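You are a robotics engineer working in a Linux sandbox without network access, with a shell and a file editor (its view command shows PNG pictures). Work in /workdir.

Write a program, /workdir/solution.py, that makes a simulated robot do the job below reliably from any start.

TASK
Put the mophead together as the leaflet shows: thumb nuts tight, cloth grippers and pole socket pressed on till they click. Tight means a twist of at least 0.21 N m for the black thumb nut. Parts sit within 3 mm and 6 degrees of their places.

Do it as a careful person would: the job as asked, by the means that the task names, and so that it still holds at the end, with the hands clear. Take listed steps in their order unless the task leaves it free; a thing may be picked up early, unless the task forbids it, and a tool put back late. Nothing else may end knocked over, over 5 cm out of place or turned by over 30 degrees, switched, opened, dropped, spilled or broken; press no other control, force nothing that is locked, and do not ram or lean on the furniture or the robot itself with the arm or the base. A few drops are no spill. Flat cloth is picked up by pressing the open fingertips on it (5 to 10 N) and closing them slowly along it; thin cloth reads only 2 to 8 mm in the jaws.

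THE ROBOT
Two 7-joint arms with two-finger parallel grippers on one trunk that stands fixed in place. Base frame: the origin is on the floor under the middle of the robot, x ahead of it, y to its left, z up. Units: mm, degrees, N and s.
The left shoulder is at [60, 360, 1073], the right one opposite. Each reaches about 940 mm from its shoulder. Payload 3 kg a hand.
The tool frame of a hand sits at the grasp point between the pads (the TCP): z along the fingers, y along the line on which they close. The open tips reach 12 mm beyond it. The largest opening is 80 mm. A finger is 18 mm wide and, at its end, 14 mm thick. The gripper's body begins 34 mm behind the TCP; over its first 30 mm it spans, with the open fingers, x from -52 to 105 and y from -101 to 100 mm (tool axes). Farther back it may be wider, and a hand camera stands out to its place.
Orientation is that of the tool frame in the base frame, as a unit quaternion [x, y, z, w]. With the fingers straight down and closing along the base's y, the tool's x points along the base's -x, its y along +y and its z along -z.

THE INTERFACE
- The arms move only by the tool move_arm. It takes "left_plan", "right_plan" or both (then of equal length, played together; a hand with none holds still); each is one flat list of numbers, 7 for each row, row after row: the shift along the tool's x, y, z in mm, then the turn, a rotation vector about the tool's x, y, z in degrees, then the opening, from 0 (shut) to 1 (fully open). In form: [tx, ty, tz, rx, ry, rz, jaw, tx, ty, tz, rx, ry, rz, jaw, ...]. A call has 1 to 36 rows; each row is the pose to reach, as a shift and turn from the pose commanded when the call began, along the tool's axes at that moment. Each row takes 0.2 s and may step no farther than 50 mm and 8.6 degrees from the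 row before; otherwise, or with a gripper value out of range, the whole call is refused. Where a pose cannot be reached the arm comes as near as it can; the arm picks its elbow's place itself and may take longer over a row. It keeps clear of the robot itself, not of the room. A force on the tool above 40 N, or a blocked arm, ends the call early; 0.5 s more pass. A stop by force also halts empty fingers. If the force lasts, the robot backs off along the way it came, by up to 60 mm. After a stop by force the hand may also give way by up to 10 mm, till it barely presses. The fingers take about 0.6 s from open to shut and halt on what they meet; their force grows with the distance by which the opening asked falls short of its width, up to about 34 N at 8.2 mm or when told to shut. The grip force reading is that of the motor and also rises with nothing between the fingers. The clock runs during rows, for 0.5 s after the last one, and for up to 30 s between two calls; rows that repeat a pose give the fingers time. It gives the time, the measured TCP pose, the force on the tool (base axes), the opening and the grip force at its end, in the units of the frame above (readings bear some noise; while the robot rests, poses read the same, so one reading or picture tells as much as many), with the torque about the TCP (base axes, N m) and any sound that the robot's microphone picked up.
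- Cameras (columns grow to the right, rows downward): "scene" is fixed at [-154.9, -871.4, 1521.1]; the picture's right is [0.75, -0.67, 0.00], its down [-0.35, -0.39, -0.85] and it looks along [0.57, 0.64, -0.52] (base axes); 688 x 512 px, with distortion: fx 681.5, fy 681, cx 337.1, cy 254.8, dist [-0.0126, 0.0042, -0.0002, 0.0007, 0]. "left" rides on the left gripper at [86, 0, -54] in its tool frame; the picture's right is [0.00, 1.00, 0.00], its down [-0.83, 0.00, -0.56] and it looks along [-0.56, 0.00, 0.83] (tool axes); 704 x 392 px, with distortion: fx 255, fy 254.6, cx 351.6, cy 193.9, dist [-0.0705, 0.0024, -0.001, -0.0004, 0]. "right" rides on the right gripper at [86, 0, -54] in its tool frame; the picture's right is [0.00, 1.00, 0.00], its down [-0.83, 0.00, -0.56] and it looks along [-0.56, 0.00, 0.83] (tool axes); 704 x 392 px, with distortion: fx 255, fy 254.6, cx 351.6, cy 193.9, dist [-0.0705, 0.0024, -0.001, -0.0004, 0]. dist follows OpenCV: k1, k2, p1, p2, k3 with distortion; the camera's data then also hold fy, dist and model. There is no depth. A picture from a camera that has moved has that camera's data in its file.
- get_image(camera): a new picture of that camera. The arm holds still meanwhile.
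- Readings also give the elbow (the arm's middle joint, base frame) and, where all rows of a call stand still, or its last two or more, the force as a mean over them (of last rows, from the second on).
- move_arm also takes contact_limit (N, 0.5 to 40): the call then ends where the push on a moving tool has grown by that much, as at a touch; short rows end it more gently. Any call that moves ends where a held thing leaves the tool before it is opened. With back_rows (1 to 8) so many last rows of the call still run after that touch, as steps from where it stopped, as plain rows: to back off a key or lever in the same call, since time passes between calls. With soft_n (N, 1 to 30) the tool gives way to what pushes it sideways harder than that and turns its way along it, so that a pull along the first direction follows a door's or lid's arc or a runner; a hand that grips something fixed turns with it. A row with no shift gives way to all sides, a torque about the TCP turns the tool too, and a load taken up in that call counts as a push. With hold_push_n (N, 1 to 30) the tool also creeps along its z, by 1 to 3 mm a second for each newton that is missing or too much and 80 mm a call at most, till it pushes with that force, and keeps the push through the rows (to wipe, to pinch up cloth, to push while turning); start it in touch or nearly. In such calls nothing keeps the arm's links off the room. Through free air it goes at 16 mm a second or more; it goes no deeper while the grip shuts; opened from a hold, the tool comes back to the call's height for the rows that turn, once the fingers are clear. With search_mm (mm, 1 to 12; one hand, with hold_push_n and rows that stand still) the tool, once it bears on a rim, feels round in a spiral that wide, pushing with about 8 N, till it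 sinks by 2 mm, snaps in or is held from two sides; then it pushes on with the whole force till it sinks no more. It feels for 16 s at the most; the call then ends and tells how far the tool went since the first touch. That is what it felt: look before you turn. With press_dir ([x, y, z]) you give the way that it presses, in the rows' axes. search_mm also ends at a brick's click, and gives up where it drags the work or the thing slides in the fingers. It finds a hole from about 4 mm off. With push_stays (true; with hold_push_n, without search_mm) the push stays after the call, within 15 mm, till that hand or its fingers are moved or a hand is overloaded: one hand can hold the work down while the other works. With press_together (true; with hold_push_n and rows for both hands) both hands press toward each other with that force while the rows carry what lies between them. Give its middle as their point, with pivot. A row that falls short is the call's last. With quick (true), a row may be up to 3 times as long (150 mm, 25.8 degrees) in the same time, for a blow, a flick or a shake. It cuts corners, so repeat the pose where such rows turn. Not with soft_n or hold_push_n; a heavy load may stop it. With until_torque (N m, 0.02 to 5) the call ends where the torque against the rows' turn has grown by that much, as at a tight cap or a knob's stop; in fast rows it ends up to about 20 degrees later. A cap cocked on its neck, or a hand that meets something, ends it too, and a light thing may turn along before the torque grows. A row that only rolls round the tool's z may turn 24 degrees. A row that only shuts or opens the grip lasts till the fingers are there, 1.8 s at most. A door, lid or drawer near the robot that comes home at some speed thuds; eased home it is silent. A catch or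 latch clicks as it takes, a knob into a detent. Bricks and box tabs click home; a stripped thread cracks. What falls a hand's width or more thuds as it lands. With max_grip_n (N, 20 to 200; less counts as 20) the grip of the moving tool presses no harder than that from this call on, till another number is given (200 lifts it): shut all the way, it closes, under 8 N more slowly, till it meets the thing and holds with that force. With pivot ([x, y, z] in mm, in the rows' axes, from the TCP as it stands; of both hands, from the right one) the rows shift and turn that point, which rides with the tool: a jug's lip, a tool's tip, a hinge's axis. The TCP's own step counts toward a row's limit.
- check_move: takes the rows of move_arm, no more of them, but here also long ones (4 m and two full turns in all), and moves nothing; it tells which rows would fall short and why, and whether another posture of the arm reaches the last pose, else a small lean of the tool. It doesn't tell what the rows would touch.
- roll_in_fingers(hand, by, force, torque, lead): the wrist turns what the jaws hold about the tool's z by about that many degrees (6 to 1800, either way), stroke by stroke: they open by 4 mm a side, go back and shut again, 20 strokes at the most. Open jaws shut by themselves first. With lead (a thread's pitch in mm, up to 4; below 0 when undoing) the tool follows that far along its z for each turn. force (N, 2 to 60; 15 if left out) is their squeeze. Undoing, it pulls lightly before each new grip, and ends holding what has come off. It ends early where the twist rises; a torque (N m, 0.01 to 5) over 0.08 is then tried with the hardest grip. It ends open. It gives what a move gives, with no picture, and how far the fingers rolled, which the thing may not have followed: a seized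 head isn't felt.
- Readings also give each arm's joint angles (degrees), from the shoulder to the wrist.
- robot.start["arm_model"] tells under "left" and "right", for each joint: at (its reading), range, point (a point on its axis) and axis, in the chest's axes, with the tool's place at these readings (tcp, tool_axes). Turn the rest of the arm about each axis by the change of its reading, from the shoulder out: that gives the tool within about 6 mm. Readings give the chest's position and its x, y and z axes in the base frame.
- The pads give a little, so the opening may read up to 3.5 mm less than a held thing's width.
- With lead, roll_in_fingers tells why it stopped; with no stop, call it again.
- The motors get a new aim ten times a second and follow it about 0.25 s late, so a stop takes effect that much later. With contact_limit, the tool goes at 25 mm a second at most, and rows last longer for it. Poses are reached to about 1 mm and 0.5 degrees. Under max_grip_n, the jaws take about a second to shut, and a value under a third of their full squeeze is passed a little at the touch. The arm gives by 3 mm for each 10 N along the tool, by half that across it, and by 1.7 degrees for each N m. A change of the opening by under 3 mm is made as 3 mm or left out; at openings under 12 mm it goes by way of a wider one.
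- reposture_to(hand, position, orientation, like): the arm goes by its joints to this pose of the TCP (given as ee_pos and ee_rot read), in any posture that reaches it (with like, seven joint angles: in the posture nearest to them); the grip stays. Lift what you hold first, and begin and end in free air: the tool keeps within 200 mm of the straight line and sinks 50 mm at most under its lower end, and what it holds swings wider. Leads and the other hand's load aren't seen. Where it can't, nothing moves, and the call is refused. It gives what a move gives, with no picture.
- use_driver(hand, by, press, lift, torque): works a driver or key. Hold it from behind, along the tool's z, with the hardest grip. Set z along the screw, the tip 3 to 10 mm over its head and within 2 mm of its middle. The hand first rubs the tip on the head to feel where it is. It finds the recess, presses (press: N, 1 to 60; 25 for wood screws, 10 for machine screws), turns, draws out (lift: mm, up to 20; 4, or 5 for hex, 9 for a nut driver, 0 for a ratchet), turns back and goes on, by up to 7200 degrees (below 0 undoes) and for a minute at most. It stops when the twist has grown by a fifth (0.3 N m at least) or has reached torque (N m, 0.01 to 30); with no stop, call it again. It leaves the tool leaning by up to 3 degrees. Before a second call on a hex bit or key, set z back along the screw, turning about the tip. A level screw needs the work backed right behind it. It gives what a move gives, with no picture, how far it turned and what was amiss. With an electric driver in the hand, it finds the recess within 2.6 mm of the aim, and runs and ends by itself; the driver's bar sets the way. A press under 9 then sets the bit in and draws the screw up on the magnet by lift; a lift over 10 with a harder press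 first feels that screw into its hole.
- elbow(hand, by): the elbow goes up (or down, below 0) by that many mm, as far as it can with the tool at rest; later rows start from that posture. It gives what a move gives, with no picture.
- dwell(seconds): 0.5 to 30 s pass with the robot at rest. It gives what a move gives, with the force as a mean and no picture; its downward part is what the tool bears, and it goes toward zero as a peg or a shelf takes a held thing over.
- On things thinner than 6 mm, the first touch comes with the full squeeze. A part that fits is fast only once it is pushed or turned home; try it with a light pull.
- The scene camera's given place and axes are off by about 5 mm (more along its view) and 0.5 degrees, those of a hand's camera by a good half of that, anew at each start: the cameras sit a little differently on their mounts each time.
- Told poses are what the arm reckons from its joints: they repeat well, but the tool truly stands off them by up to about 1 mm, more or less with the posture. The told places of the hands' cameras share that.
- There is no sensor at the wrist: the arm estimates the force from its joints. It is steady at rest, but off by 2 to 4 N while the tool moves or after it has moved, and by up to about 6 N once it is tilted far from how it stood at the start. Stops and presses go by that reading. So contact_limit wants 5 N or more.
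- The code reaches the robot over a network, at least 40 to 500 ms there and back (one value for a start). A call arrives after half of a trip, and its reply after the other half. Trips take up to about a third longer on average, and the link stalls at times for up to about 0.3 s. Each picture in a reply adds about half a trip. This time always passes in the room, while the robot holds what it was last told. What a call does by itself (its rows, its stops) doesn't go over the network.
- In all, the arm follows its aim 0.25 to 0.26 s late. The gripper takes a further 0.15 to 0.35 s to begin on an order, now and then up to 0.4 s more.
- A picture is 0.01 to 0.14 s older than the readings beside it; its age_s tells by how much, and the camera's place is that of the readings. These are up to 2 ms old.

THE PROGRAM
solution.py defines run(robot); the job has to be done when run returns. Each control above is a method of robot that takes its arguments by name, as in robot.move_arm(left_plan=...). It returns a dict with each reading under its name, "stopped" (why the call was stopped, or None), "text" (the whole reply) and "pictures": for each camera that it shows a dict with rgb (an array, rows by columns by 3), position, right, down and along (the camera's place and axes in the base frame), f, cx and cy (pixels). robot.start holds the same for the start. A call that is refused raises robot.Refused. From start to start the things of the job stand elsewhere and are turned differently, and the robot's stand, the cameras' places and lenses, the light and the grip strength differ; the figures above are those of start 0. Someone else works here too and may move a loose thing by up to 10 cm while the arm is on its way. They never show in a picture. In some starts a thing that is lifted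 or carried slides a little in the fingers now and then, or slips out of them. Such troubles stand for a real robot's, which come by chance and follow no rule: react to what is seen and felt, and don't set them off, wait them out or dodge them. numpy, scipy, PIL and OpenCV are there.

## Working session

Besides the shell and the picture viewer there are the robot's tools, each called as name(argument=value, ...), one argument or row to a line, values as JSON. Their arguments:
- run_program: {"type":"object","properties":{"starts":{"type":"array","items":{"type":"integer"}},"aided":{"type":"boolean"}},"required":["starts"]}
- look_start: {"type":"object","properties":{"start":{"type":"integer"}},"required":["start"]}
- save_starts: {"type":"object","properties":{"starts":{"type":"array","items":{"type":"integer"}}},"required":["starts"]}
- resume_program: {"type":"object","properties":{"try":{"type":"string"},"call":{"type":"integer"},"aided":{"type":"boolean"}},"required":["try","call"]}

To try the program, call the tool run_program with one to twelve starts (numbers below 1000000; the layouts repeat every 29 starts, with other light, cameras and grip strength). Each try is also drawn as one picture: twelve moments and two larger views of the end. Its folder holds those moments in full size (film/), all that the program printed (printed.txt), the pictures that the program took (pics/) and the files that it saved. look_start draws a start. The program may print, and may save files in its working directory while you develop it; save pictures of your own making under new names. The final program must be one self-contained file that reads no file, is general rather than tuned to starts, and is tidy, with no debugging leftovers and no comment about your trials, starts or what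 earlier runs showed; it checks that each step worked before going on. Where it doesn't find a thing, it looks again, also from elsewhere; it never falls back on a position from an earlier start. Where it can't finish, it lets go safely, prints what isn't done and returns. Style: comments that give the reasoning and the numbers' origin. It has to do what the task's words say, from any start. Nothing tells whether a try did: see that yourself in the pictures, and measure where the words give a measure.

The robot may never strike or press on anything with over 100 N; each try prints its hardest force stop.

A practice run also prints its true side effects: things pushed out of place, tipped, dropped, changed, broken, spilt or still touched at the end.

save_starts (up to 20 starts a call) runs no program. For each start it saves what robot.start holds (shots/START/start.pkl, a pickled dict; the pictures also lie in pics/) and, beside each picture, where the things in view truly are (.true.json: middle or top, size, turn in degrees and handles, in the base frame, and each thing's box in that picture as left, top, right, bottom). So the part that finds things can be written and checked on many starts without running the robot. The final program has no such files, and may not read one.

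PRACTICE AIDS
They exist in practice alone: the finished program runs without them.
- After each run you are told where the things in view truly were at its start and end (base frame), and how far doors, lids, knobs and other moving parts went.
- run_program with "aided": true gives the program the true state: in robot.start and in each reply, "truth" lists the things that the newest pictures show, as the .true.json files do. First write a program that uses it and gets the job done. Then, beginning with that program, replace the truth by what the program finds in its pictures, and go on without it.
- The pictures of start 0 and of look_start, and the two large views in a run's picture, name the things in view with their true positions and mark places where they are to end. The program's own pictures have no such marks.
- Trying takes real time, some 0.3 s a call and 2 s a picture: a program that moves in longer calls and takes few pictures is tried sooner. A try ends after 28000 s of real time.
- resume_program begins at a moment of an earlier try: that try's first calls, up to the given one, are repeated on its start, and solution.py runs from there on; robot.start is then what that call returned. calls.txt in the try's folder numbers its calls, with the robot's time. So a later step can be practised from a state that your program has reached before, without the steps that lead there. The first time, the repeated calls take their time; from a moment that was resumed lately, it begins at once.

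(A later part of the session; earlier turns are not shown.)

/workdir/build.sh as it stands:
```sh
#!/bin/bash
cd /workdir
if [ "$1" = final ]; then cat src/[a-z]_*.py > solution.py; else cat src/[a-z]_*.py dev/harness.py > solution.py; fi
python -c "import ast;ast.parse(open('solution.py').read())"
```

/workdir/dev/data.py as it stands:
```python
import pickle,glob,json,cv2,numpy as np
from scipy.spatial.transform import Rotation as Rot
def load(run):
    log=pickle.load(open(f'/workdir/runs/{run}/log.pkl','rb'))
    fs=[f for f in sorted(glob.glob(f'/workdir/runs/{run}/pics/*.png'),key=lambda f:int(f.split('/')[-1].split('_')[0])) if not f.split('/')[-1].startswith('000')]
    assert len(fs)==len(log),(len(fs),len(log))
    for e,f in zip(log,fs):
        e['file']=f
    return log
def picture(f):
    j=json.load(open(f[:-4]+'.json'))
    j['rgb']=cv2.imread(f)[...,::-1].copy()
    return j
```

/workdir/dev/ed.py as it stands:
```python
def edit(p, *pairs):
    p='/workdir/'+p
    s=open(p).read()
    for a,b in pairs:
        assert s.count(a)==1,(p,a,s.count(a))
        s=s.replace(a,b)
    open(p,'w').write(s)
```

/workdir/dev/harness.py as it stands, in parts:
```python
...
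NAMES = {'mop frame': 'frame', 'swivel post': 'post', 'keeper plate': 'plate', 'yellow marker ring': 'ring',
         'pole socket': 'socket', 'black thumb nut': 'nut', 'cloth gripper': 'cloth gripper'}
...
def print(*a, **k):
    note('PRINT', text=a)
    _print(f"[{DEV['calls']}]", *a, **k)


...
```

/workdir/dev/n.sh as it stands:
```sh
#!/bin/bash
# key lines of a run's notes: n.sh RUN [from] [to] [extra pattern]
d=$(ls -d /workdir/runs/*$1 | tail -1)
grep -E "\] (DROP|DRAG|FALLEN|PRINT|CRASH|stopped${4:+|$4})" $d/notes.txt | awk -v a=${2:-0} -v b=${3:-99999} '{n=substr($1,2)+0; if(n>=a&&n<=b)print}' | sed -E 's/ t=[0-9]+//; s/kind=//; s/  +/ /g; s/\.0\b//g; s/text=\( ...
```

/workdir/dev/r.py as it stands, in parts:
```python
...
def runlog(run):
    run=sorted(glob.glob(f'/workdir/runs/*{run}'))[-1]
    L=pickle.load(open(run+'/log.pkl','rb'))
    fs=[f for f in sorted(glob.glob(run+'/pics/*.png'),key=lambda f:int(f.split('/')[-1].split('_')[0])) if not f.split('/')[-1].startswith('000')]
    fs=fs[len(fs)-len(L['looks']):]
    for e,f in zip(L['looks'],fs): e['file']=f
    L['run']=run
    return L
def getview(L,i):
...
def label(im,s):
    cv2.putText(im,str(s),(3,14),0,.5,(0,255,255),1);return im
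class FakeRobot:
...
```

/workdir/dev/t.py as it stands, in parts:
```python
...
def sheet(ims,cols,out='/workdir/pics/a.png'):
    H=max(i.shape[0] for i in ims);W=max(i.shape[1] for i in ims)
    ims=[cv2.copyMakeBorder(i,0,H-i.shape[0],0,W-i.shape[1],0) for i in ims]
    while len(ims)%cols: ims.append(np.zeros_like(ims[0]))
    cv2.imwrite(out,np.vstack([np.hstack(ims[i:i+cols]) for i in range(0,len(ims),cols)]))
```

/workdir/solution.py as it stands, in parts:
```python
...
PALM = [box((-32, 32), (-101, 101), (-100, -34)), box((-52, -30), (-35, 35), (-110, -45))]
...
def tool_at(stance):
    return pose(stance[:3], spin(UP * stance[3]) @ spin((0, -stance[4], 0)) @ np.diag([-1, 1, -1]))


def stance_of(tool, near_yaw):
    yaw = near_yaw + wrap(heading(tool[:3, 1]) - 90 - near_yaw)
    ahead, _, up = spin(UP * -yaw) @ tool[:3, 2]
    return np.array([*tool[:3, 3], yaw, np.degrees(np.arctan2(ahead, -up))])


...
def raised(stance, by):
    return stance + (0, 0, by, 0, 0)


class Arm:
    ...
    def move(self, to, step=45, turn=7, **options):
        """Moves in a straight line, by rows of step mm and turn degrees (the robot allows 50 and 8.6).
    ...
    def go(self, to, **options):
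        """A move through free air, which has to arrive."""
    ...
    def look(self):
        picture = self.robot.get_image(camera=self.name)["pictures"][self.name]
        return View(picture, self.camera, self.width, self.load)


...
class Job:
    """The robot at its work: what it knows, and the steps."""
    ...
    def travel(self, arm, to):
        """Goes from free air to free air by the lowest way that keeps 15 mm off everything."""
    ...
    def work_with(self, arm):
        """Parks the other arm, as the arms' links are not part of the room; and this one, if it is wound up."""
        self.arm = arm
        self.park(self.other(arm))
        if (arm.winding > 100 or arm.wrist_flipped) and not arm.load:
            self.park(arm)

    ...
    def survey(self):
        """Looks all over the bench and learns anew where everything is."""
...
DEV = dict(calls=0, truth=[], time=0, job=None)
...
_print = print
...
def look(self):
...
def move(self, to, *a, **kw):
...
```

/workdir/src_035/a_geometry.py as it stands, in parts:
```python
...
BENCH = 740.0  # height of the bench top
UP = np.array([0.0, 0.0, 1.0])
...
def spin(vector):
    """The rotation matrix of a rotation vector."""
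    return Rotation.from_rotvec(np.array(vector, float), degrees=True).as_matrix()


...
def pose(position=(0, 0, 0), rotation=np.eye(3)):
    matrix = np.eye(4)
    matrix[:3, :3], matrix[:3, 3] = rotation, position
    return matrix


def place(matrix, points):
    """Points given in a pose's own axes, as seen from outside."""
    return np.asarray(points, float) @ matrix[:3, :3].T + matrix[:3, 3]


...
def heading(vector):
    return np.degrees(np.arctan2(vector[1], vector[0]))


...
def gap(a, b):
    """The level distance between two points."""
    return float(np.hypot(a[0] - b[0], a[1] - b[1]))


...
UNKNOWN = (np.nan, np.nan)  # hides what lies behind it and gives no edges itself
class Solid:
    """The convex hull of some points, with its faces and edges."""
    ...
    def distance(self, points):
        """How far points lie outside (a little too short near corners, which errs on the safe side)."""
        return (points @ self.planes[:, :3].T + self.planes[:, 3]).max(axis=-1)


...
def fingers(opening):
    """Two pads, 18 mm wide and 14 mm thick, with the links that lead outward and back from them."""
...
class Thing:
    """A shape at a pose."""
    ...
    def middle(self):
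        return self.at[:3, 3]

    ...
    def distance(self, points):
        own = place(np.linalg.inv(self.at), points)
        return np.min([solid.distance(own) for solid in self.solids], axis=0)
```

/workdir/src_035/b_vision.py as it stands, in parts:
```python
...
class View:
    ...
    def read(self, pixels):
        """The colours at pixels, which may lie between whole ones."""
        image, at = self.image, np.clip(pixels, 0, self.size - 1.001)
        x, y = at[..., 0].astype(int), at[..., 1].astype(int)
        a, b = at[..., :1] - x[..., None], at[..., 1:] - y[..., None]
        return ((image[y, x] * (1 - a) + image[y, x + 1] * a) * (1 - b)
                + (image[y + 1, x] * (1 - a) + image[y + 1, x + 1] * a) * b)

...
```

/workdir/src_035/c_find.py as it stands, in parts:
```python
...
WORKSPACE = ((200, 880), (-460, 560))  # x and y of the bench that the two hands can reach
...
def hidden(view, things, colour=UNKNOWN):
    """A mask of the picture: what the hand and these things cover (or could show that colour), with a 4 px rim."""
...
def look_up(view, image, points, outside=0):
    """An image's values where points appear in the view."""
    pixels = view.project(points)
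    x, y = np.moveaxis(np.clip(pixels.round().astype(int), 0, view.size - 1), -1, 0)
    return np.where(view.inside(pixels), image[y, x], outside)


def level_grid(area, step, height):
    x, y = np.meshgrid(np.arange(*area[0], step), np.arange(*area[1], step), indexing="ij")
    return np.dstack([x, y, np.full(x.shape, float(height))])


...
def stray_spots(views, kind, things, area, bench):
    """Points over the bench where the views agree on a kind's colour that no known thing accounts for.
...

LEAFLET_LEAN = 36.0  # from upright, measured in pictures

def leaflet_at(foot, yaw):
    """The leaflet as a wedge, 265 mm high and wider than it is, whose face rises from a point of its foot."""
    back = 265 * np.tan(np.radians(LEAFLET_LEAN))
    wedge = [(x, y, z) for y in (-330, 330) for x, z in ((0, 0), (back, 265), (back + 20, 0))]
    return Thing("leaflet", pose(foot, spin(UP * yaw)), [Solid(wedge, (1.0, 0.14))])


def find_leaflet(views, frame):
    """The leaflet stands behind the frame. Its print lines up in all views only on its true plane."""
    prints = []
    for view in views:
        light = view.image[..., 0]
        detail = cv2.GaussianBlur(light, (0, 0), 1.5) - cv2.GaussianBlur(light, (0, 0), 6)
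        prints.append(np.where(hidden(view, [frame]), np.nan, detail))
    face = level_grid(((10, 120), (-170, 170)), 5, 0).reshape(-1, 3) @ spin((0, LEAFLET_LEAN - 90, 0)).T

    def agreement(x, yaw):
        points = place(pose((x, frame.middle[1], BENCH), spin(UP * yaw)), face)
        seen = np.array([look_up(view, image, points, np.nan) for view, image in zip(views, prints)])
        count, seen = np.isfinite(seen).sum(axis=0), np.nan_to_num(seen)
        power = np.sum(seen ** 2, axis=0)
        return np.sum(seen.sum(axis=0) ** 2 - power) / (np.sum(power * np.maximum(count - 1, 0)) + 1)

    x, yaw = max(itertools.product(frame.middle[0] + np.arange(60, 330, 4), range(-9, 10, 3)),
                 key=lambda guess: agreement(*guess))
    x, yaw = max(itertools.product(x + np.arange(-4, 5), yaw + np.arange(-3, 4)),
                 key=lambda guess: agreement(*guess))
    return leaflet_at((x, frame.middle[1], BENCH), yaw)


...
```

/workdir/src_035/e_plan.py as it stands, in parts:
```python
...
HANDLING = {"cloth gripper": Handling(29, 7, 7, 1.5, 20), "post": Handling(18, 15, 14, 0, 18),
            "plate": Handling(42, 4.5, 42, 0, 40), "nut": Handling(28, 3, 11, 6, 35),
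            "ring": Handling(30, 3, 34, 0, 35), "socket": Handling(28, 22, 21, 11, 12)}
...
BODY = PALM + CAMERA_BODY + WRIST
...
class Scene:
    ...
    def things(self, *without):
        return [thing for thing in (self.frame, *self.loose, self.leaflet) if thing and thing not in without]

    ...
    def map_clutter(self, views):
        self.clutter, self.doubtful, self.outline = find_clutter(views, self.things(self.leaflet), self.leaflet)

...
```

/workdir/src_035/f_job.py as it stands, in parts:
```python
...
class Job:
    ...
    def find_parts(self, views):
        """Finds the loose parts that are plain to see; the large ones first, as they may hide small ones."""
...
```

```bash
cd /workdir && ls runs | tr '\n' ' '; cat dev/t.py | head -60; cat /tmp/w23.py | head -40
```

```text
003_start0 004_start0 005_start0 006_start0 007_start0 008_start0 009_start0 010_start0 011_start0 012_start0 013_start0 014_start0 015_start0 016_start1 016_start10 016_start11 016_start12 016_start2 016_start3 016_start4 016_start5 016_start6 016_start7 016_start8 016_start9 017_start0 018_start0 019_start1 019_start2 019_start3 019_start4 019_start5 019_start6 020_start1 020_start2 020_start3 020_start4 020_start5 020_start6 021_start2 021_start4 021_start5 022_start2 022_start4 023_start11 023_start2 023_start3 024_start6 024_start7 025_start1 025_start13 025_start14 025_start15 025_start18 025_start2 026_start0 026_start1 026_start10 026_start12 026_start16 026_start17 026_start19 026_start20 026_start21 026_start22 026_start8 026_start9 027_start1018 027_start1019 027_start1020 027_start1021 027_start1022 027_start1026 027_start1038 027_start1039 027_start1040 027_start1041 027_start1042 027_start1043 028_start1039 029_start1043 030_start1039 031_start1043 032_start2003 032_start2024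 032_start2026 032_start2028 033_start2026 034_start2001 034_start2008 034_start2012 034_start2016 034_start2024 034_start2026 035_start2005 035_start2008 035_start2010 035_start2012 035_start2016 035_start2019 import sys,glob,time
sys.path.insert(0,'/workdir/dev')
from data import *
for _f in sorted(glob.glob('/workdir/src/[a-f]_*.py')): exec(compile(open(_f).read(),_f,'exec'))
np.set_printoptions(precision=2,suppress=True,linewidth=200)
NAMES={'mop frame':'frame','swivel post':'post','keeper plate':'plate','yellow marker ring':'ring','pole socket':'socket','black thumb nut':'nut','cloth gripper':'cloth gripper'}
def true_thing(t):
    k=NAMES[t['name']];c=np.array(t['centre'],float);R=spin(UP*t['yaw'])
    if k=='frame': c[2]=740
    if k=='socket' and t['tilt']>45: R=R@spin([0,90,0])
    return Thing(k,pose(c,R))
def cameras(s):
    d=pickle.load(open(f'/workdir/shots/{s%29}/start.pkl','rb'))
    return {h:Camera(d['pictures'][h],pose(d[h+'_ee_pos'],Rotation.from_quat(d[h+'_ee_rot']).as_matrix())) for h in HANDS}
def dataset(run,s):
    L=load(run);C=cameras(s);T={}
    for e in L:
        e['view']=View(picture(e['file']),C[e['hand']],e['width'])
        for t in e['truth']: T[(t['name'],tuple(t['centre']))]=t
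    return L,C,[true_thing(t) for t in T.values() if t['name'] in NAMES],list(T.values())
def show(I):
    l,b=I[...,0],I[...,1]/5
    return np.clip(np.dstack([l+b,l,l-b])*170,0,255).astype(np.uint8)
def overlay(view,things,others=(),scale=3,crop=None,hand=False):
    im=show(view.image)
    im=cv2.resize(im,None,fx=scale,fy=scale,interpolation=cv2.INTER_CUBIC)
    P=[]
    for t in things:
        e=Edges(view,t,[o for o in [*things,*others] if o is not t])
        if not len(e.points): continue
        q,w=e.match(1.5);P.append(e.pixels)
        for p,ww in zip(e.pixels,w): cv2.circle(im,tuple(int(round(x)) for x in (p+.5)*scale-.5),1,(0,255,0) if ww>0 else (0,0,255),-1)
    if hand:
        eye=place(np.linalg.inv(view.tool),view.eye)
        for so in view.hand.solids:
            for p in view.project(place(view.tool,so.seen_edges(eye,1.)[0])): cv2.circle(im,tuple(int(round(x)) for x in (p+.5)*scale-.5),1,(255,0,255),-1)
    if crop=='auto' and P:
        P=np.concatenate(P);c=((P.min(0)+P.max(0))/2).astype(int);h=60
        c=np.clip(c,h,view.size-h);crop=(c[0]-h,c[1]-h,c[0]+h,c[1]+h)
    if crop is not None and crop!='auto': im=im[crop[1]*scale:crop[3]*scale,crop[0]*scale:crop[2]*scale]
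    return np.ascontiguousarray(im[::-1,::-1])
def sheet(ims,cols,out='/workdir/pics/a.png'):
    H=max(i.shape[0] for i in ims);W=max(i.shape[1] for i in ims)
    ims=[cv2.copyMakeBorder(i,0,H-i.shape[0],0,W-i.shape[1],0) for i in ims]
    while len(ims)%cols: ims.append(np.zeros_like(ims[0]))
    cv2.imwrite(out,np.vstack([np.hstack(ims[i:i+cols]) for i in range(0,len(ims),cols)]))
# first surveys of many runs: are all parts still found from far, and with what margin
exec(open('/workdir/dev/r.py').read())
import sys
runs=sorted(glob.glob("/workdir/runs/026_start8")+glob.glob("/workdir/runs/034_start2012"))[int(sys.argv[1])::2]
_find=find
for run in runs:
    L=runlog(run.split('/')[-1]);V=[getview(L,i) for i in range(6)]
    job=Job(FakeRobot(0));sc=job.scene
    fr=[f for f in L['fits'] if f['by']=='calibrate'][1];sc.frame=Thing('frame',fr['at'].copy())
    sc.leaflet=getview(L,14).things[-1]
    hits=[]
    def find(*a,**k):
        r=_find(*a,**k);hits.extend((s,t.kind,t.middle.copy()) for s,t in r);return r
    job.find_parts(V)
    best=[(max(s for s,k,m in hits if k==p.kind and gap(m,p.middle)<8),p.kind) for p in sc.loose]
    false=max([(s,k) for s,k,m in hits if all(gap(m,p.middle)>12 for p in sc.loose if p.kind==k)],default=(0,''))
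    print(run[-13:],len(sc.loose),'worst',[(round(s,2),k[:5]) for s,k in sorted(best)[:2]],'false',round(false[0],2),false[1],flush=True)
```

```bash
cd /workdir && cat > /tmp/w30.py <<'E'
# estimated vs true leaflet; least hand clearance in each run; part distances
exec(open('/workdir/dev/r.py').read())
import sys
names=['palm','bracket','cam','stalk','wrist','f','f','f','f']
for run in sorted(glob.glob('/workdir/runs/02[56]_*')+glob.glob('/workdir/runs/03[245]_*')):
    try: L=pickle.load(open(run+'/log.pkl','rb'))
    except Exception as e: continue
    tr=[t for e in L['looks'][:13] for t in e['truth'] if 'leaflet' in t['name']]
    es=[at for e in L['looks'][14:15] for k,at in e['things'] if k=='leaflet']
    if not tr or not es: continue
    true=tr[0];y=true['yaw']+90
    lf=leaflet_at(np.array([*true['centre'][:2],740])-spin(UP*y)[:,0]*107.5,y)
    est=leaflet_at(es[0][:3,3],heading(es[0][:3,0]))
    d=[(place(np.linalg.inv(lf.at),place(est.at,(0,v,0)))[0]) for v in (-200,0,200)]
    parts={(t['name'],tuple(t['centre'])) for e in L['looks'][:13] for t in e['truth'] if t['name'] in NAMES}
    near=min((float(-place(np.linalg.inv(lf.at),c)[0]),n) for n,c in parts)
    prev={};best=(99,)
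    for c in L['calls']:
        h,r=c['hand'],c['r']
        if h+'_ee_pos' in r and c['name']=='move_arm':
            T=pose(r[h+'_ee_pos'],Rotation.from_quat(r[h+'_ee_rot']).as_matrix())
            for n,so in zip(names,BODY+fingers(80)):
                p=place(T,so.points);p=p[p[:,2]<1005]
                if len(p): best=min(best,(round(float(lf.distance(p).min()),1),n,c['n'],int(T[2,3]),c['by'][-3:][0]))
    last=[t for e in L['looks'] for t in e['truth'] if 'leaflet' in t['name']][-1]
    print(run[-13:],'x',round(lf.middle[0]),'est-true',np.round(d,0),'nearest',round(near[0]),near[1][:8],best,'moved',round(gap(last['centre'],true['centre']),1), true.get('size'), true.get('tilt'))
E
python /tmp/w30.py
```

```text
ns/025_start1 x 637 est-true [ 5.  1. -2.] nearest 37 cloth gr (12.4, 'palm', 806, 755, 'mount') moved 0.0 [420.0, 193.0, 265.0] 0
s/025_start13 x 663 est-true [1. 1. 1.] nearest 39 swivel p (7.6, 'palm', 672, 758, 'fetch') moved 0.0 [420.0, 193.0, 265.0] 0
s/025_start14 x 636 est-true [ 5.  2. -2.] nearest 48 black th (20.3, 'palm', 205, 755, 'fetch') moved 0.0 [420.0, 193.0, 265.0] 0
s/025_start15 x 632 est-true [2. 2. 2.] nearest 35 yellow m (7.4, 'palm', 378, 754, 'fetch') moved 0.0 [420.0, 193.0, 265.0] 0
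s/025_start18 x 686 est-true [1. 1. 1.] nearest 40 pole soc (7.4, 'f', 529, 757, 'fetch') moved 0.0 [420.0, 193.0, 265.0] 0
ns/025_start2 x 695 est-true [2. 2. 2.] nearest 49 cloth gr (25.0, 'palm', 120, 759, 'fetch') moved 0.0 [420.0, 193.0, 265.0] 0
ns/026_start0 x 730 est-true [2. 2. 2.] nearest 49 yellow m (14.3, 'palm', 153, 788, 'mount') moved 0.0 [420.0, 193.0, 265.0] 0
ns/026_start1 x 637 est-true [1. 1. 1.] nearest 37 cloth gr (-0.4, 'f', 541, 759, 'fetch') moved 0.0 [420.0, 193.0, 265.0] 0
s/026_start10 x 720 est-true [ 5.  2. -1.] nearest 60 yellow m (31.9, 'palm', 569, 755, 'mount') moved 0.0 [420.0, 193.0, 265.0] 0
s/026_start12 x 772 est-true [1. 1. 1.] nearest 148 mop fram (49.4, 'palm', 122, 768, 'mount') moved 0.0 [420.0, 193.0, 265.0] 0
s/026_start16 x 645 est-true [3. 3. 3.] nearest 41 pole soc (3.9, 'palm', 570, 789, 'read_socket') moved 0.0 [420.0, 193.0, 265.0] 0
s/026_start17 x 803 est-true [2. 2. 2.] nearest 51 swivel p (17.9, 'palm', 332, 789, 'fetch') moved 0.0 [420.0, 193.0, 265.0] 0
s/026_start19 x 660 est-true [1. 1. 1.] nearest 49 cloth gr (22.3, 'palm', 212, 754, 'fetch') moved 0.0 [420.0, 193.0, 265.0] 0
s/026_start20 x 758 est-true [1. 1. 1.] nearest 91 mop fram (2.8, 'palm', 249, 766, 'tighten') moved 0.0 [420.0, 193.0, 265.0] 0
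s/026_start21 x 735 est-true [2. 2. 2.] nearest 41 black th (13.0, 'palm', 365, 755, 'mount') moved 0.0 [420.0, 193.0, 265.0] 0
s/026_start22 x 654 est-true [2. 2. 2.] nearest 73 yellow m (19.3, 'palm', 662, 754, 'fetch') moved 0.0 [420.0, 193.0, 265.0] 0
ns/026_start8 x 686 est-true [1. 1. 1.] nearest 102 cloth gr (3.9, 'palm', 146, 776, 'mount') moved 0.0 [420.0, 193.0, 265.0] 0
ns/026_start9 x 632 est-true [2. 2. 2.] nearest 61 cloth gr (16.2, 'palm', 214, 753, 'mount') moved 0.0 [420.0, 193.0, 265.0] 0
032_start2003 x 695 est-true [3. 3. 3.] nearest 49 cloth gr (25.4, 'palm', 101, 760, 'fetch') moved 0.0 [420.0, 193.0, 265.0] 0
032_start2024 x 636 est-true [2. 2. 2.] nearest 31 black th (10.6, 'palm', 156, 758, 'fetch') moved 0.0 [420.0, 193.0, 265.0] 0
032_start2026 x 695 est-true [ 4.  1. -3.] nearest 29 yellow m (18.3, 'palm', 158, 759, 'fetch') moved 0.0 [420.0, 193.0, 265.0] 0
032_start2028 x 737 est-true [0. 0. 0.] nearest 46 black th (5.3, 'bracket', 857, 778, 'make_room') moved 0.0 [420.0, 193.0, 265.0] 0
034_start2001 x 730 est-true [1. 1. 1.] nearest 49 yellow m (8.5, 'palm', 175, 754, 'fetch') moved 0.0 [420.0, 193.0, 265.0] 0
034_start2008 x 789 est-true [1. 1. 1.] nearest 49 cloth gr (1.6, 'bracket', 417, 760, 'mount') moved 0.0 [420.0, 193.0, 265.0] 0
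034_start2012 x 687 est-true [ 4.  1. -3.] nearest 41 pole soc (70.2, 'palm', 156, 768, 'mount') moved 0.0 [420.0, 193.0, 265.0] 0
034_start2016 x 632 est-true [1. 1. 1.] nearest 35 yellow m (6.7, 'palm', 613, 755, 'fetch') moved 0.0 [420.0, 193.0, 265.0] 0
034_start2024 x 636 est-true [2. 2. 2.] nearest 31 black th (18.4, 'bracket', 580, 755, 'mount') moved 0.0 [420.0, 193.0, 265.0] 0
034_start2026 x 695 est-true [ 4.  1. -3.] nearest 29 yellow m (7.2, 'palm', 169, 759, 'fetch') moved 0.0 [420.0, 193.0, 265.0] 0
035_start2005 x 670 est-true [1. 1. 1.] nearest 42 cloth gr (2.5, 'palm', 1121, 760, 'mount') moved 0.0 [420.0, 193.0, 265.0] 0
035_start2008 x 789 est-true [1. 1. 1.] nearest 49 cloth gr (19.2, 'palm', 1004, 755, 'fetch') moved 0.0 [420.0, 193.0, 265.0] 0
035_start2010 x 632 est-true [1. 1. 1.] nearest 61 cloth gr (-54.7, 'f', 1664, 842, 'search') moved 71.1 [420.0, 193.0, 265.0] 0
035_start2012 x 687 est-true [ 4.  1. -3.] nearest 41 pole soc (-10.6, 'f', 1381, 844, 'search') moved 15.2 [420.0, 193.0, 265.0] 0
035_start2016 x 632 est-true [1. 1. 1.] nearest 35 yellow m (-28.3, 'f', 2314, 890, 'search') moved 42.4 [420.0, 193.0, 265.0] 0
035_start2019 x 686 est-true [1. 1. 1.] nearest 40 pole soc (5.5, 'cam', 501, 855, 'search') moved 2.2 [420.0, 193.0, 265.0] 0
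```

```bash
cd /workdir && ./build.sh && cat >> solution.py <<'E'

def probe(self):
    self.survey()
    arm=self.arms[0]; self.work_with(arm); arm.opening=80
    def true():
        arm.look()
        t=[t for t in DEV['truth'] if 'leaflet' in t['name']][0]
        y=t['yaw']+90
        return leaflet_at(np.array([*t['centre'][:2],740])-spin(UP*y)[:,0]*107.5,y)
    def clear(lf,s):
        out=[]
        for so in (PALM[0],PALM[1],fingers(80)[0],fingers(80)[2]):
            p=place(tool_at(s),so.points);out.append(round(float(lf.distance(p[p[:,2]<1005]).min()),1))
        return out
    def stance(lf,z,c,yaw):
        s=np.array([500,lf.middle[1]+20,z,yaw,0.])
        for _ in range(4): s[0]+=(min(clear(lf,s))-c)/np.cos(np.radians(36))
        return s
    for z,yaw in ((888,0),(822,0),(894,-90)):
        lf=self.scene.leaflet
        self.travel(arm,stance(lf,z,40,yaw)); lf=true()
        # fast descents
        for c in (16,10,5):
            s=stance(lf,z,c,yaw); arm.go(raised(s,90)); arm.move(s); n=true()
            _print('fast',z,yaw,c,clear(lf,stance_of(arm.tool,yaw)),'moved',np.round(n.middle-lf.middle,1)[0],arm.reading['stopped']); lf=n
        arm.go(stance(lf,z,20,yaw),step=5)
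        for c in (14,9,5,2,-1,-4):
            arm.move(stance(lf,z,c,yaw),step=2); n=true()
            _print('slow',z,yaw,c,clear(lf,stance_of(arm.tool,yaw)),'moved',np.round(n.middle-lf.middle,1)[0],arm.reading['left_ft_force'])
            if n.middle[0]-lf.middle[0]>1.5: break
        self.scene.leaflet=n
        arm.go(stance(n,z,40,yaw),step=10)
Job.run=probe
E
```

```text
(no output)
```

run_program(
  starts=[2010],
  aided=true,
)

```text
start 2010: the program ran to its end; ended at 121 s after 82 calls; force stops 0; side effects: none; picture: runs/036_start2010/film.png
truly, at the start (base frame, mm): mop frame middle [458.0, -22.0, 764.0], turned -90.0 degrees; swivel post middle [450.0, 206.0, 768.0], turned 179.0 degrees; keeper plate middle [369.0, -123.0, 756.0], turned -89.0 degrees; yellow marker ring middle [310.0, -14.0, 746.0], turned 115.0 degrees; pole socket middle [292.0, -174.0, 754.0], turned 125.0 degrees; black thumb nut middle [575.0, -182.0, 746.0], turned 137.0 degrees; black thumb nut middle [292.0, -254.0, 746.0], turned 32.0 degrees; cloth gripper middle [297.0, 186.0, 748.0], turned -169.0 degrees; cloth gripper middle [568.0, 21.0, 748.0], turned -104.0 degrees; cloth gripper middle [306.0, 64.0, 748.0], turned -162.0 degrees; cloth gripper middle [497.0, -272.0, 748.0], turned 59.0 degrees; mophead leaflet middle [739.0, -44.0, 873.0], turned -88.0 degrees; wooden rest middle [369.0, -123.0, 746.0], turned -89.0 degrees; new filter middle [550.0, 290.0, 770.0], turned -90.0 degrees; scrap tray middle [660.0, 255.0, 755.0], turned -90.0 degrees; crevice nozzle middle [780.0, 220.0, 762.0], turned -90.0 degrees
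truly, at the end (base frame, mm): mop frame middle [458.0, -22.0, 764.0], turned -90.0 degrees; swivel post middle [450.0, 206.0, 768.0], turned 179.0 degrees; keeper plate middle [369.0, -123.0, 756.0], turned -89.0 degrees; yellow marker ring middle [310.0, -14.0, 746.0], turned 115.0 degrees; pole socket middle [292.0, -174.0, 754.0], turned 125.0 degrees; black thumb nut middle [575.0, -182.0, 746.0], turned 137.0 degrees; black thumb nut middle [292.0, -254.0, 746.0], turned 32.0 degrees; cloth gripper middle [297.0, 186.0, 748.0], turned -169.0 degrees; cloth gripper middle [568.0, 21.0, 748.0], turned -104.0 degrees; cloth gripper middle [306.0, 64.0, 748.0], turned -162.0 degrees; cloth gripper middle [497.0, -272.0, 748.0], turned 59.0 degrees; mophead leaflet middle [783.0, -45.0, 873.0], turned -91.0 degrees; scrap tray middle [660.0, 255.0, 755.0], turned -90.0 degrees; wooden rest middle [369.0, -123.0, 746.0], turned -89.0 degrees; new filter middle [550.0, 290.0, 770.0], turned -90.0 degrees; foam sleeve middle [780.0, 290.0, 762.0], turned -90.0 degrees
fast 888 0 16 [23.9, 16.0, 18.5, 16.0] moved 1.0 None
fast 888 0 10 [19.0, 10.2, 11.7, 10.5] moved 8.0 None
fast 888 0 5 [14.1, 5.3, 6.7, 5.5] moved 14.0 None
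slow 888 0 14 [24.0, 14.5, 14.8, 14.9] moved 3.0 [-0.9, 1.5, 2.0]
fast 822 0 16 [25.3, 15.7, 16.2, 16.4] moved 0.0 None
fast 822 0 10 [19.5, 9.9, 10.5, 10.7] moved 0.0 None
fast 822 0 5 [15.7, 6.1, 6.2, 6.2] moved 4.0 None
slow 822 0 14 [23.4, 13.8, 14.3, 14.5] moved 0.0 [-0.7, 0.4, 0.5]
slow 822 0 9 [18.1, 8.5, 9.1, 9.2] moved 0.0 [-0.4, 0.2, 1.5]
slow 822 0 5 [15.9, 6.3, 6.5, 6.5] moved 3.0 [-0.9, 0.1, 1.7]
fast 894 -90 16 [16.0, 75.5, 102.7, 26.7] moved 0.0 None
fast 894 -90 10 [10.0, 69.6, 96.7, 20.7] moved 1.0 None
fast 894 -90 5 [4.8, 64.3, 91.5, 15.5] moved 8.0 None
slow 894 -90 14 [14.0, 73.6, 100.7, 24.7] moved 0.0 [-0.8, 0.4, -1.0]
slow 894 -90 9 [9.3, 68.9, 96.1, 20.0] moved 2.0 [-1.4, -0.1, 0.9]
END calls 82 time 120.7 cpu 19 looks 32
```

```bash
cd /workdir && cat > /tmp/w31.py <<'E'
exec(open('/workdir/dev/r.py').read())
for run in ['036_start2010','034_start2001','034_start2012','034_start2016','035_start2008']:
    L=runlog(run);V=[getview(L,i) for i in range(14)]
    fr=[f for f in L['fits'] if f['by']=='calibrate'][1];frame=Thing('frame',fr['at'].copy())
    true=[t for e in L['looks'][:13] for t in e['truth'] if 'leaflet' in t['name']][0]
    prints=[]
    for view in V:
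        light=view.image[...,0]
        detail=cv2.GaussianBlur(light,(0,0),1.5)-cv2.GaussianBlur(light,(0,0),6)
        prints.append(np.where(hidden(view,[frame]),np.nan,detail))
    out=[]
    for lean in (26,28,30,32,34,36,38):
        face=level_grid(((10,260),(-170,170)),5,0).reshape(-1,3)@spin((0,lean-90,0)).T
        def agreement(x,yaw):
            points=place(pose((x,true['centre'][1],BENCH),spin(UP*yaw)),face)
            seen=np.array([look_up(view,image,points,np.nan) for view,image in zip(V,prints)])
            count,seen=np.isfinite(seen).sum(axis=0),np.nan_to_num(seen)
            power=np.sum(seen**2,axis=0)
            return np.sum(seen.sum(axis=0)**2-power)/(np.sum(power*np.maximum(count-1,0))+1)
        a,x=max((agreement(true['centre'][0]-d,true['yaw']+90),d) for d in np.arange(75,130,1.))
        out.append((lean,round(a,2),x))
    print(run,[(l,float(a),int(x)) for l,a,x in out],flush=True)
E
python /tmp/w31.py
```

```text
036_start2010 [(26, 0.52, 95), (28, 0.56, 97), (30, 0.59, 99), (32, 0.58, 101), (34, 0.53, 103), (36, 0.47, 105), (38, 0.43, 107)]
034_start2001 [(26, 0.76, 95), (28, 0.79, 97), (30, 0.8, 99), (32, 0.77, 100), (34, 0.74, 105), (36, 0.74, 106), (38, 0.72, 107)]
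034_start2012 [(26, 0.74, 96), (28, 0.77, 98), (30, 0.77, 99), (32, 0.74, 102), (34, 0.71, 104), (36, 0.7, 106), (38, 0.66, 107)]
034_start2016 [(26, 0.57, 96), (28, 0.64, 98), (30, 0.7, 100), (32, 0.68, 101), (34, 0.61, 103), (36, 0.59, 107), (38, 0.57, 108)]
035_start2008 [(26, 0.84, 96), (28, 0.86, 98), (30, 0.87, 99), (32, 0.84, 101), (34, 0.83, 105), (36, 0.83, 106), (38, 0.8, 108)]
```

```bash
cd /workdir && python - <<'E'
exec(open('/workdir/dev/ed.py').read())
edit('src/c_find.py',
('LEAFLET_LEAN = 36.0  # from upright, measured in pictures','LEAFLET_LEAN = 30.0  # from upright, measured in pictures and by touch'),
('(back + 20, 0)','(back + 45, 0)'),
('face = level_grid(((10, 120), (-170, 170)), 5, 0)','face = level_grid(((10, 200), (-190, 190)), 5, 0)'))
E
cat > /tmp/w32.py <<'E'
exec(open('/workdir/dev/r.py').read())
L=runlog('035_start2010')
idx=[i for i,e in enumerate(L['looks']) if 800<e['call']<845]
for i in idx: print(i,L['looks'][i]['call'],L['looks'][i]['by'],L['looks'][i]['tool'][:3,3].round())
ims=[label(cv2.imread(L['looks'][i]['file']),L['looks'][i]['call']) for i in idx]
sel=[im for im,i in zip(ims,idx) if L['looks'][i]['call'] in (821,825,830,834)]
sheet(sel,2)
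E
python /tmp/w32.py; dev/n.sh 035_start2010 700 1100 | head -40
```

```text
185 804 ['assemble', 'survey', 'search'] [682. -48. 917.]
186 809 ['assemble', 'survey', 'search'] [681. -48. 917.]
187 813 ['assemble', 'survey', 'search'] [ 693. -164.  919.]
188 818 ['assemble', 'survey', 'search'] [ 693. -164.  919.]
189 821 ['assemble', 'survey', 'search'] [ 693. -164.  919.]
190 825 ['assemble', 'survey', 'search'] [685. -95. 823.]
191 830 ['assemble', 'survey', 'search'] [685. -96. 895.]
192 834 ['assemble', 'survey', 'search'] [684. -97. 894.]
193 838 ['assemble', 'survey', 'search'] [ 704. -224.  842.]
194 843 ['assemble', 'survey', 'search'] [ 704. -225.  914.]
[707] FALLEN socket looks=[162, 163, 164] spot=[675.5 -37.1 772.7] score=0.00 at=[687.9 -51.6 776.9] tilt=39.19 true=([179, -231, 14], 90)
[707] FALLEN socket looks=[162, 163, 164] spot=[ 676. -108.4 771.3] score=0.00 at=[ 690. -115.3 761.9] tilt=90.00 true=([179, -231, 14], 90)
[721] FALLEN socket looks=[165, 166, 167] spot=[682.5 -39.8 768.1] score=0.00 at=[682.5 -39.8 768.1] tilt=90.00 true=([179, -231, 14], 90)
[721] FALLEN socket looks=[165, 166, 167] spot=[ 687.1 -158.8 766.7] score=0.00 at=[ 687.1 -158.8 766.7] tilt=90.00 true=([179, -231, 14], 90)
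[730] FALLEN socket looks=[168, 169] spot=[ 702.9 -220.2 769.9] score=0.00 at=[ 702.9 -220.2 769.9] tilt=90.00 true=([179, -231, 14], 90)
[730] FALLEN socket looks=[168, 169] spot=[ 705.8 -148.6 768.3] score=0.00 at=[ 705.8 -148.6 768.3] tilt=90.00 true=([179, -231, 14], 90)
[741] FALLEN socket looks=[170, 171] spot=[ 708.2 -208.7 768.9] score=0.00 at=[ 708.2 -208.7 768.9] tilt=90.00 true=([179, -231, 14], 90)
[741] FALLEN socket looks=[170, 171] spot=[ 709.5 -151.3 770.4] score=0.00 at=[ 709.5 -151.3 770.4] tilt=90.00 true=([179, -231, 14], 90)
[746] FALLEN socket looks=[172] spot=[688.5 -40.7 768.3] score=0.00 at=[688.5 -40.7 768.3] tilt=90.00 true=([179, -231, 14], 90)
[746] FALLEN socket looks=[172] spot=[718.1 -75.6 754.3] score=0.00 at=[718.1 -75.6 753.9] tilt=90.00 true=([179, -231, 14], 90)
[762] touch by=['mount', 'put', 'lower'] hand=right z=816.53 force=[-0.2, 0.5, 0.4] stopped=True w=40.90 went=[]
[763] touch by=['mount', 'put', 'bear_down'] hand=right z=791.72 force=[-0.2, 1.4, 8.2] stopped=False w=40.90 went=[]
[764] stopped why=stopped in row 3 (right hand): it sank and bears again, or is held from two sides; the commanded pose is now the measured one by=['assemble', 'mount', 'put', 'bear_down']
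[764] touch by=['mount', 'put', 'bear_down'] hand=right z=771.45 force=[-0.6, 0.1, 0.5] stopped=True w=40.90 went=['h: [-1.6, -2.4, -18.8]']
[779] DROP nut at=[ 517.9 -131.8 822.1 29.7 0. ] rim=11.89
[781] PRINT the nut slipped out of the right hand.',)
[809] FALLEN socket looks=[184, 185, 186] spot=[ 683.9 -102.3 773.3] score=0.00 at=[ 701.3 -117.6 753.9] tilt=90.00 true=([179, -231, 14], 90)
[809] FALLEN socket looks=[184, 185, 186] spot=[690.5 -27.5 770.4] score=0.00 at=[690.5 -27.5 770.4] tilt=90.00 true=([179, -231, 14], 90)
[821] FALLEN socket looks=[187, 188, 189] spot=[ 700.7 -217.6 770.3] score=0.00 at=[ 700.7 -217.6 770.3] tilt=90.00 true=([179, -231, 14], 90)
[821] FALLEN socket looks=[187, 188, 189] spot=[ 694.1 -150.3 771.1] score=0.00 at=[ 693.1 -159.8 762.3] tilt=90.00 true=([179, -231, 14], 90)
[834] FALLEN socket looks=[190, 191, 192] spot=[687.3 -46.8 772. ] score=0.00 at=[697.3 -43.1 771.4] tilt=129.34 true=([179, -231, 14], 90)
[834] FALLEN socket looks=[190, 191, 192] spot=[ 693.2 -156.6 770.4] score=0.00 at=[ 695.6 -158.7 765.4] tilt=74.77 true=([179, -231, 14], 90)
[844] FALLEN socket looks=[193, 194] spot=[ 715.2 -209.8 767.8] score=0.00 at=[ 715.2 -209.8 767.8] tilt=90.00 true=([179, -231, 14], 90)
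[844] FALLEN socket looks=[193, 194] spot=[ 713. -152.2 770.3] score=0.00 at=[ 713. -152.2 770.3] tilt=90.00 true=([179, -231, 14], 90)
[849] FALLEN socket looks=[195] spot=[692. -41.8 768.2] score=0.00 at=[692. -41.8 768.2] tilt=90.00 true=([179, -231, 14], 90)
[849] FALLEN socket looks=[195] spot=[731.6 -73.3 751.8] score=0.00 at=[731.6 -73.3 753.9] tilt=90.00 true=([179, -231, 14], 90)
[863] touch by=['mount', 'put', 'lower'] hand=right z=792.40 force=[-0.1, 0.1, 0.5] stopped=True w=27.10 went=[]
[864] touch by=['mount', 'put', 'bear_down'] hand=right z=788.80 force=[-1.8, -0.5, 6.4] stopped=False w=27.10 went=[]
[877] touch by=['hold_frame', 'touch_down', 'lower'] hand=left z=769.20 force=[0.6, 0.7, 1.1] stopped=True w=0.00 went=[]
[878] touch by=['tighten', 'hold_frame', 'bear_down'] hand=left z=769.00 force=[-3.1, 1.4, 16.5] stopped=False w=0.00 went=[]
[1015] DROP nut at=[ 398.6 -77.1 832.2 -165.2 -0.2] rim=7.62
[1017] PRINT the nut slipped out of the left hand.',)
[1045] FALLEN socket looks=[212, 213, 214] spot=[686.9 -42.4 772.7] score=0.00 at=[696. -44.3 771.6] tilt=72.44 true=([179, -231, 14], 90)
[1045] FALLEN socket looks=[212, 213, 214] spot=[ 689.5 -120.4 776.4] score=0.00 at=[ 695.7 -123.4 765.2] tilt=90.00 true=([179, -231, 14], 90)
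[1055] FALLEN socket looks=[215, 216] spot=[ 714.8 -218.8 767.6] score=0.00 at=[ 714.8 -218.8 767.6] tilt=90.00 true=([179, -231, 14], 90)
[1055] FALLEN socket looks=[215, 216] spot=[ 710.6 -148.9 766.9] score=0.00 at=[ 710.6 -148.9 766.9] tilt=90.00 true=([179, -231, 14], 90)
[1068] FALLEN socket looks=[217, 218, 219] spot=[693.3 -47.4 772.5] score=0.00 at=[696.9 -45.2 767.7] tilt=105.59 true=([179, -231, 14], 90)
[1068] FALLEN socket looks=[217, 218, 219] spot=[ 698.9 -159. 770.5] score=0.00 at=[ 701.1 -157.4 760.6] tilt=90.00 true=([179, -231, 14], 90)
[1078] FALLEN socket looks=[220, 221] spot=[ 721.6 -211.1 767.9] score=0.00 at=[ 721.6 -211.1 767.9] tilt=90.00 true=([179, -231, 14], 90)
[1078] FALLEN socket looks=[220, 221] spot=[ 720. -153.3 769.2] score=0.00 at=[ 720. -153.3 769.2] tilt=90.00 true=([179, -231, 14], 90)
```

View /workdir/pics/a.png

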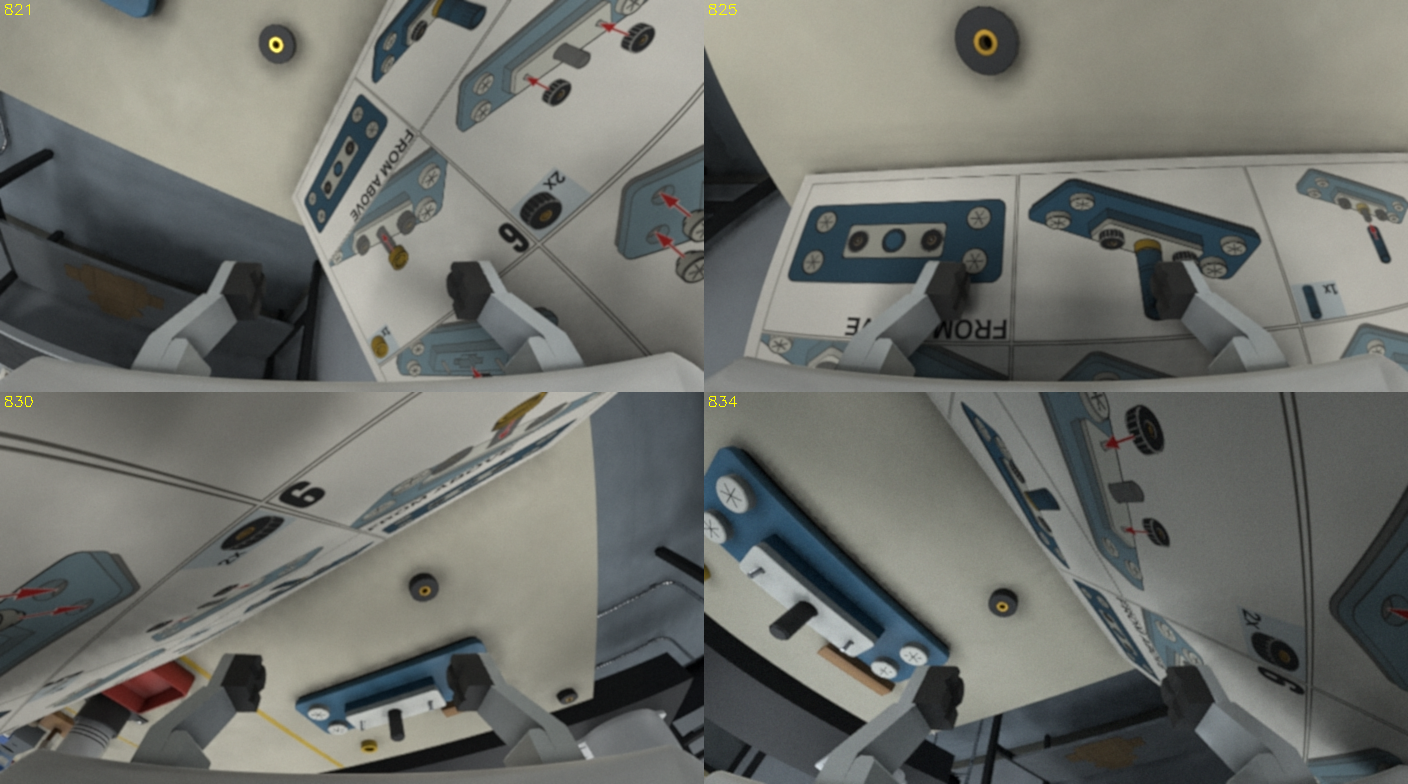

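```bash
cd /workdir && python - <<'E'
exec(open('/workdir/dev/ed.py').read())
edit('src/c_find.py',
('''    """The leaflet as a wedge, 265 mm high and wider than it is, whose face rises from a point of its foot."""
    back = 265 * np.tan(np.radians(LEAFLET_LEAN))
    wedge = [(x, y, z) for y in (-330, 330) for x, z in ((0, 0), (back, 265), (back + 45, 0))]
    return Thing("leaflet", pose(foot, spin(UP * yaw)), [Solid(wedge, (1.0, 0.14))])
''','''    """The leaflet as a wedge, 265 mm high and wider than it is, whose face rises from a point of its foot.

    Over a white margin of 14 mm it shows the parts themselves, so there its colour counts as unknown.
    """
    def layer(low, high, colour):
        face = [(z * np.tan(np.radians(LEAFLET_LEAN)), z) for z in (low, high)]
        return Solid([(x, y, z) for y in (-330, 330) for x, z in [*face, (200, low), (200, high)]], colour)

    return Thing("leaflet", pose(foot, spin(UP * yaw)), [layer(0, 14, (1.0, 0.14)), layer(14, 265, UNKNOWN)])
'''))
E
sed -i 's/107\.5/99/' /tmp/w28.py /tmp/w30.py
cat > /tmp/w33.py <<'E'
# leaflet estimate and far finds with the present code, on first surveys
exec(open('/workdir/dev/r.py').read())
import sys
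runs=sorted(glob.glob("/workdir/runs/03[245]_*")+glob.glob("/workdir/runs/026_start1[2679]")+glob.glob("/workdir/runs/026_start2?"))[int(sys.argv[1])::2]
_find=find
for run in runs:
    L=runlog(run.split('/')[-1])
    n=sum(e['by'][-1]=='survey' for e in L['looks'][:7]);V=[getview(L,i) for i in range(n+8)]
    job=Job(FakeRobot(0));sc=job.scene
    fr=[f for f in L['fits'] if f['by']=='calibrate'][1];sc.frame=Thing('frame',fr['at'].copy())
    sc.leaflet=est=find_leaflet(V,sc.frame)
    true=[t for e in L['looks'][:13] for t in e['truth'] if 'leaflet' in t['name']][0];y=true['yaw']+90
    lf=leaflet_at(np.array([*true['centre'][:2],740])-spin(UP*y)[:,0]*99,y)
    d=[(place(np.linalg.inv(lf.at),place(est.at,(0,v,0)))[0]) for v in (-200,0,200)]
    hits=[]
    def find(*a,**k):
        r=_find(*a,**k);hits.extend((s,t.kind,t.middle.copy()) for s,t in r);return r
    job.find_parts(V[:n])
    best=[(max(s for s,k,m in hits if k==p.kind and gap(m,p.middle)<8),p.kind) for p in sc.loose]
    false=max([(s,k) for s,k,m in hits if all(gap(m,p.middle)>12 for p in sc.loose if p.kind==k)],default=(0,''))
    sc.map_clutter(V)
    st={k[:4]:[round(float(s),2) for s,p in itertools.islice(stray_spots(V[:n],k,sc.things(),WORKSPACE,sc.outline),60) if est.distance(p)<25] for k in HANDLING}
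    print(run[-13:],np.round(d,0),len(sc.loose),'worst',[(round(s,2),k[:5]) for s,k in sorted(best)[:2]],'false',round(false[0],2),false[1],'strays at leaflet',{k:v[:3] for k,v in st.items() if v},flush=True)
E
(python /tmp/w33.py 0 > /tmp/o0 2>&1 &  python /tmp/w33.py 1 > /tmp/o1 2>&1; wait); cat /tmp/o0 /tmp/o1
```

```text
s/026_start12 [0. 0. 0.] 10 worst [(0.98, 'cloth'), (1.0, 'ring')] false 0.42 post strays at leaflet {'post': [0.41], 'nut': [0.5], 'ring': [0.47, 0.36]}
s/026_start17 [1. 1. 1.] 10 worst [(0.94, 'cloth'), (0.95, 'ring')] false 0.43 post strays at leaflet {'post': [0.38], 'ring': [0.58, 0.5, 0.35]}
s/026_start20 [-0. -0. -0.] 10 worst [(0.96, 'socke'), (0.97, 'ring')] false 0.45 socket strays at leaflet {'post': [0.27], 'nut': [0.44, 0.27], 'ring': [0.67, 0.57, 0.35]}
s/026_start22 [-0. -0. -0.] 10 worst [(0.95, 'socke'), (0.96, 'cloth')] false 0.4 post strays at leaflet {'nut': [0.35], 'ring': [0.6, 0.51, 0.4], 'sock': [0.28]}
032_start2024 [1. 1. 1.] 10 worst [(0.91, 'cloth'), (0.95, 'cloth')] false 0.53 post strays at leaflet {'post': [0.17, 0.15], 'nut': [0.27], 'ring': [0.67, 0.59, 0.42]}
032_start2028 [-0. -0. -0.] 10 worst [(0.9, 'cloth'), (0.97, 'socke')] false 0.5 socket strays at leaflet {'post': [0.25], 'nut': [0.45], 'ring': [0.59, 0.49, 0.41]}
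034_start2008 [0. 0. 0.] 10 worst [(0.95, 'cloth'), (0.96, 'cloth')] false 0.44 post strays at leaflet {'post': [0.1], 'plat': [0.12], 'ring': [0.58, 0.54, 0.34]}
034_start2016 [-1. -1. -1.] 10 worst [(0.92, 'socke'), (0.93, 'cloth')] false 0.47 socket strays at leaflet {'nut': [0.42], 'ring': [0.44, 0.41, 0.35], 'sock': [0.28]}
034_start2026 [-1. -1. -1.] 10 worst [(0.95, 'socke'), (0.97, 'ring')] false 0.46 socket strays at leaflet {'nut': [0.39, 0.35], 'ring': [0.58, 0.55, 0.5]}
035_start2008 [0. 0. 0.] 10 worst [(0.95, 'cloth'), (0.97, 'socke')] false 0.46 post strays at leaflet {'post': [0.46], 'ring': [0.59, 0.55, 0.44]}
035_start2012 [ 3. -1. -4.] 10 worst [(0.84, 'cloth'), (0.94, 'cloth')] false 0.48 socket strays at leaflet {'post': [0.38], 'nut': [0.38], 'ring': [0.66, 0.63, 0.63]}
035_start2019 [-0. -0. -0.] 10 worst [(0.94, 'cloth'), (0.96, 'cloth')] false 0.49 ring strays at leaflet {'post': [0.23], 'nut': [0.42], 'ring': [0.61, 0.57, 0.41]}
s/026_start16 [2. 2. 2.] 10 worst [(0.95, 'cloth'), (0.96, 'socke')] false 0.64 post strays at leaflet {'post': [0.13, 0.11], 'nut': [0.29], 'ring': [0.7, 0.63, 0.55]}
s/026_start19 [1. 1. 1.] 10 worst [(0.96, 'cloth'), (0.96, 'cloth')] false 0.54 post strays at leaflet {'post': [0.23], 'nut': [0.34], 'ring': [0.4, 0.32, 0.32]}
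s/026_start21 [1. 1. 1.] 10 worst [(0.92, 'cloth'), (0.96, 'cloth')] false 0.39 post strays at leaflet {'post': [0.4, 0.17], 'nut': [0.48], 'ring': [0.42, 0.34, 0.3]}
032_start2003 [0. 0. 0.] 10 worst [(0.92, 'socke'), (0.92, 'cloth')] false 0.51 post strays at leaflet {'post': [0.15], 'ring': [0.63, 0.61, 0.54]}
032_start2026 [-1. -1. -1.] 10 worst [(0.95, 'ring'), (0.97, 'socke')] false 0.45 socket strays at leaflet {'nut': [0.38], 'ring': [0.58, 0.55, 0.54]}
034_start2001 [0. 0. 0.] 10 worst [(0.92, 'ring'), (0.92, 'cloth')] false 0.42 post strays at leaflet {'post': [0.44, 0.2], 'nut': [0.35], 'ring': [0.5, 0.32, 0.25]}
034_start2012 [ 3. -1. -4.] 10 worst [(0.84, 'cloth'), (0.96, 'cloth')] false 0.48 socket strays at leaflet {'post': [0.36], 'ring': [0.67, 0.63, 0.63]}
034_start2024 [0. 0. 0.] 10 worst [(0.91, 'cloth'), (0.95, 'cloth')] false 0.52 post strays at leaflet {'post': [0.17, 0.15], 'nut': [0.27], 'ring': [0.66, 0.56, 0.42]}
035_start2005 [1. 1. 1.] 10 worst [(0.93, 'cloth'), (0.94, 'cloth')] false 0.53 socket strays at leaflet {'post': [0.15, 0.15], 'nut': [0.26], 'ring': [0.52, 0.5, 0.48]}
035_start2010 [-0. -0. -0.] 10 worst [(0.89, 'cloth'), (0.89, 'socke')] false 0.47 ring strays at leaflet {'post': [0.31], 'nut': [0.43], 'ring': [0.53, 0.51, 0.43]}
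035_start2016 [-0. -0. -0.] 10 worst [(0.92, 'cloth'), (0.93, 'socke')] false 0.46 ring strays at leaflet {'post': [0.19, 0.17], 'nut': [0.39], 'ring': [0.44, 0.41, 0.34], 'sock': [0.29]}
```

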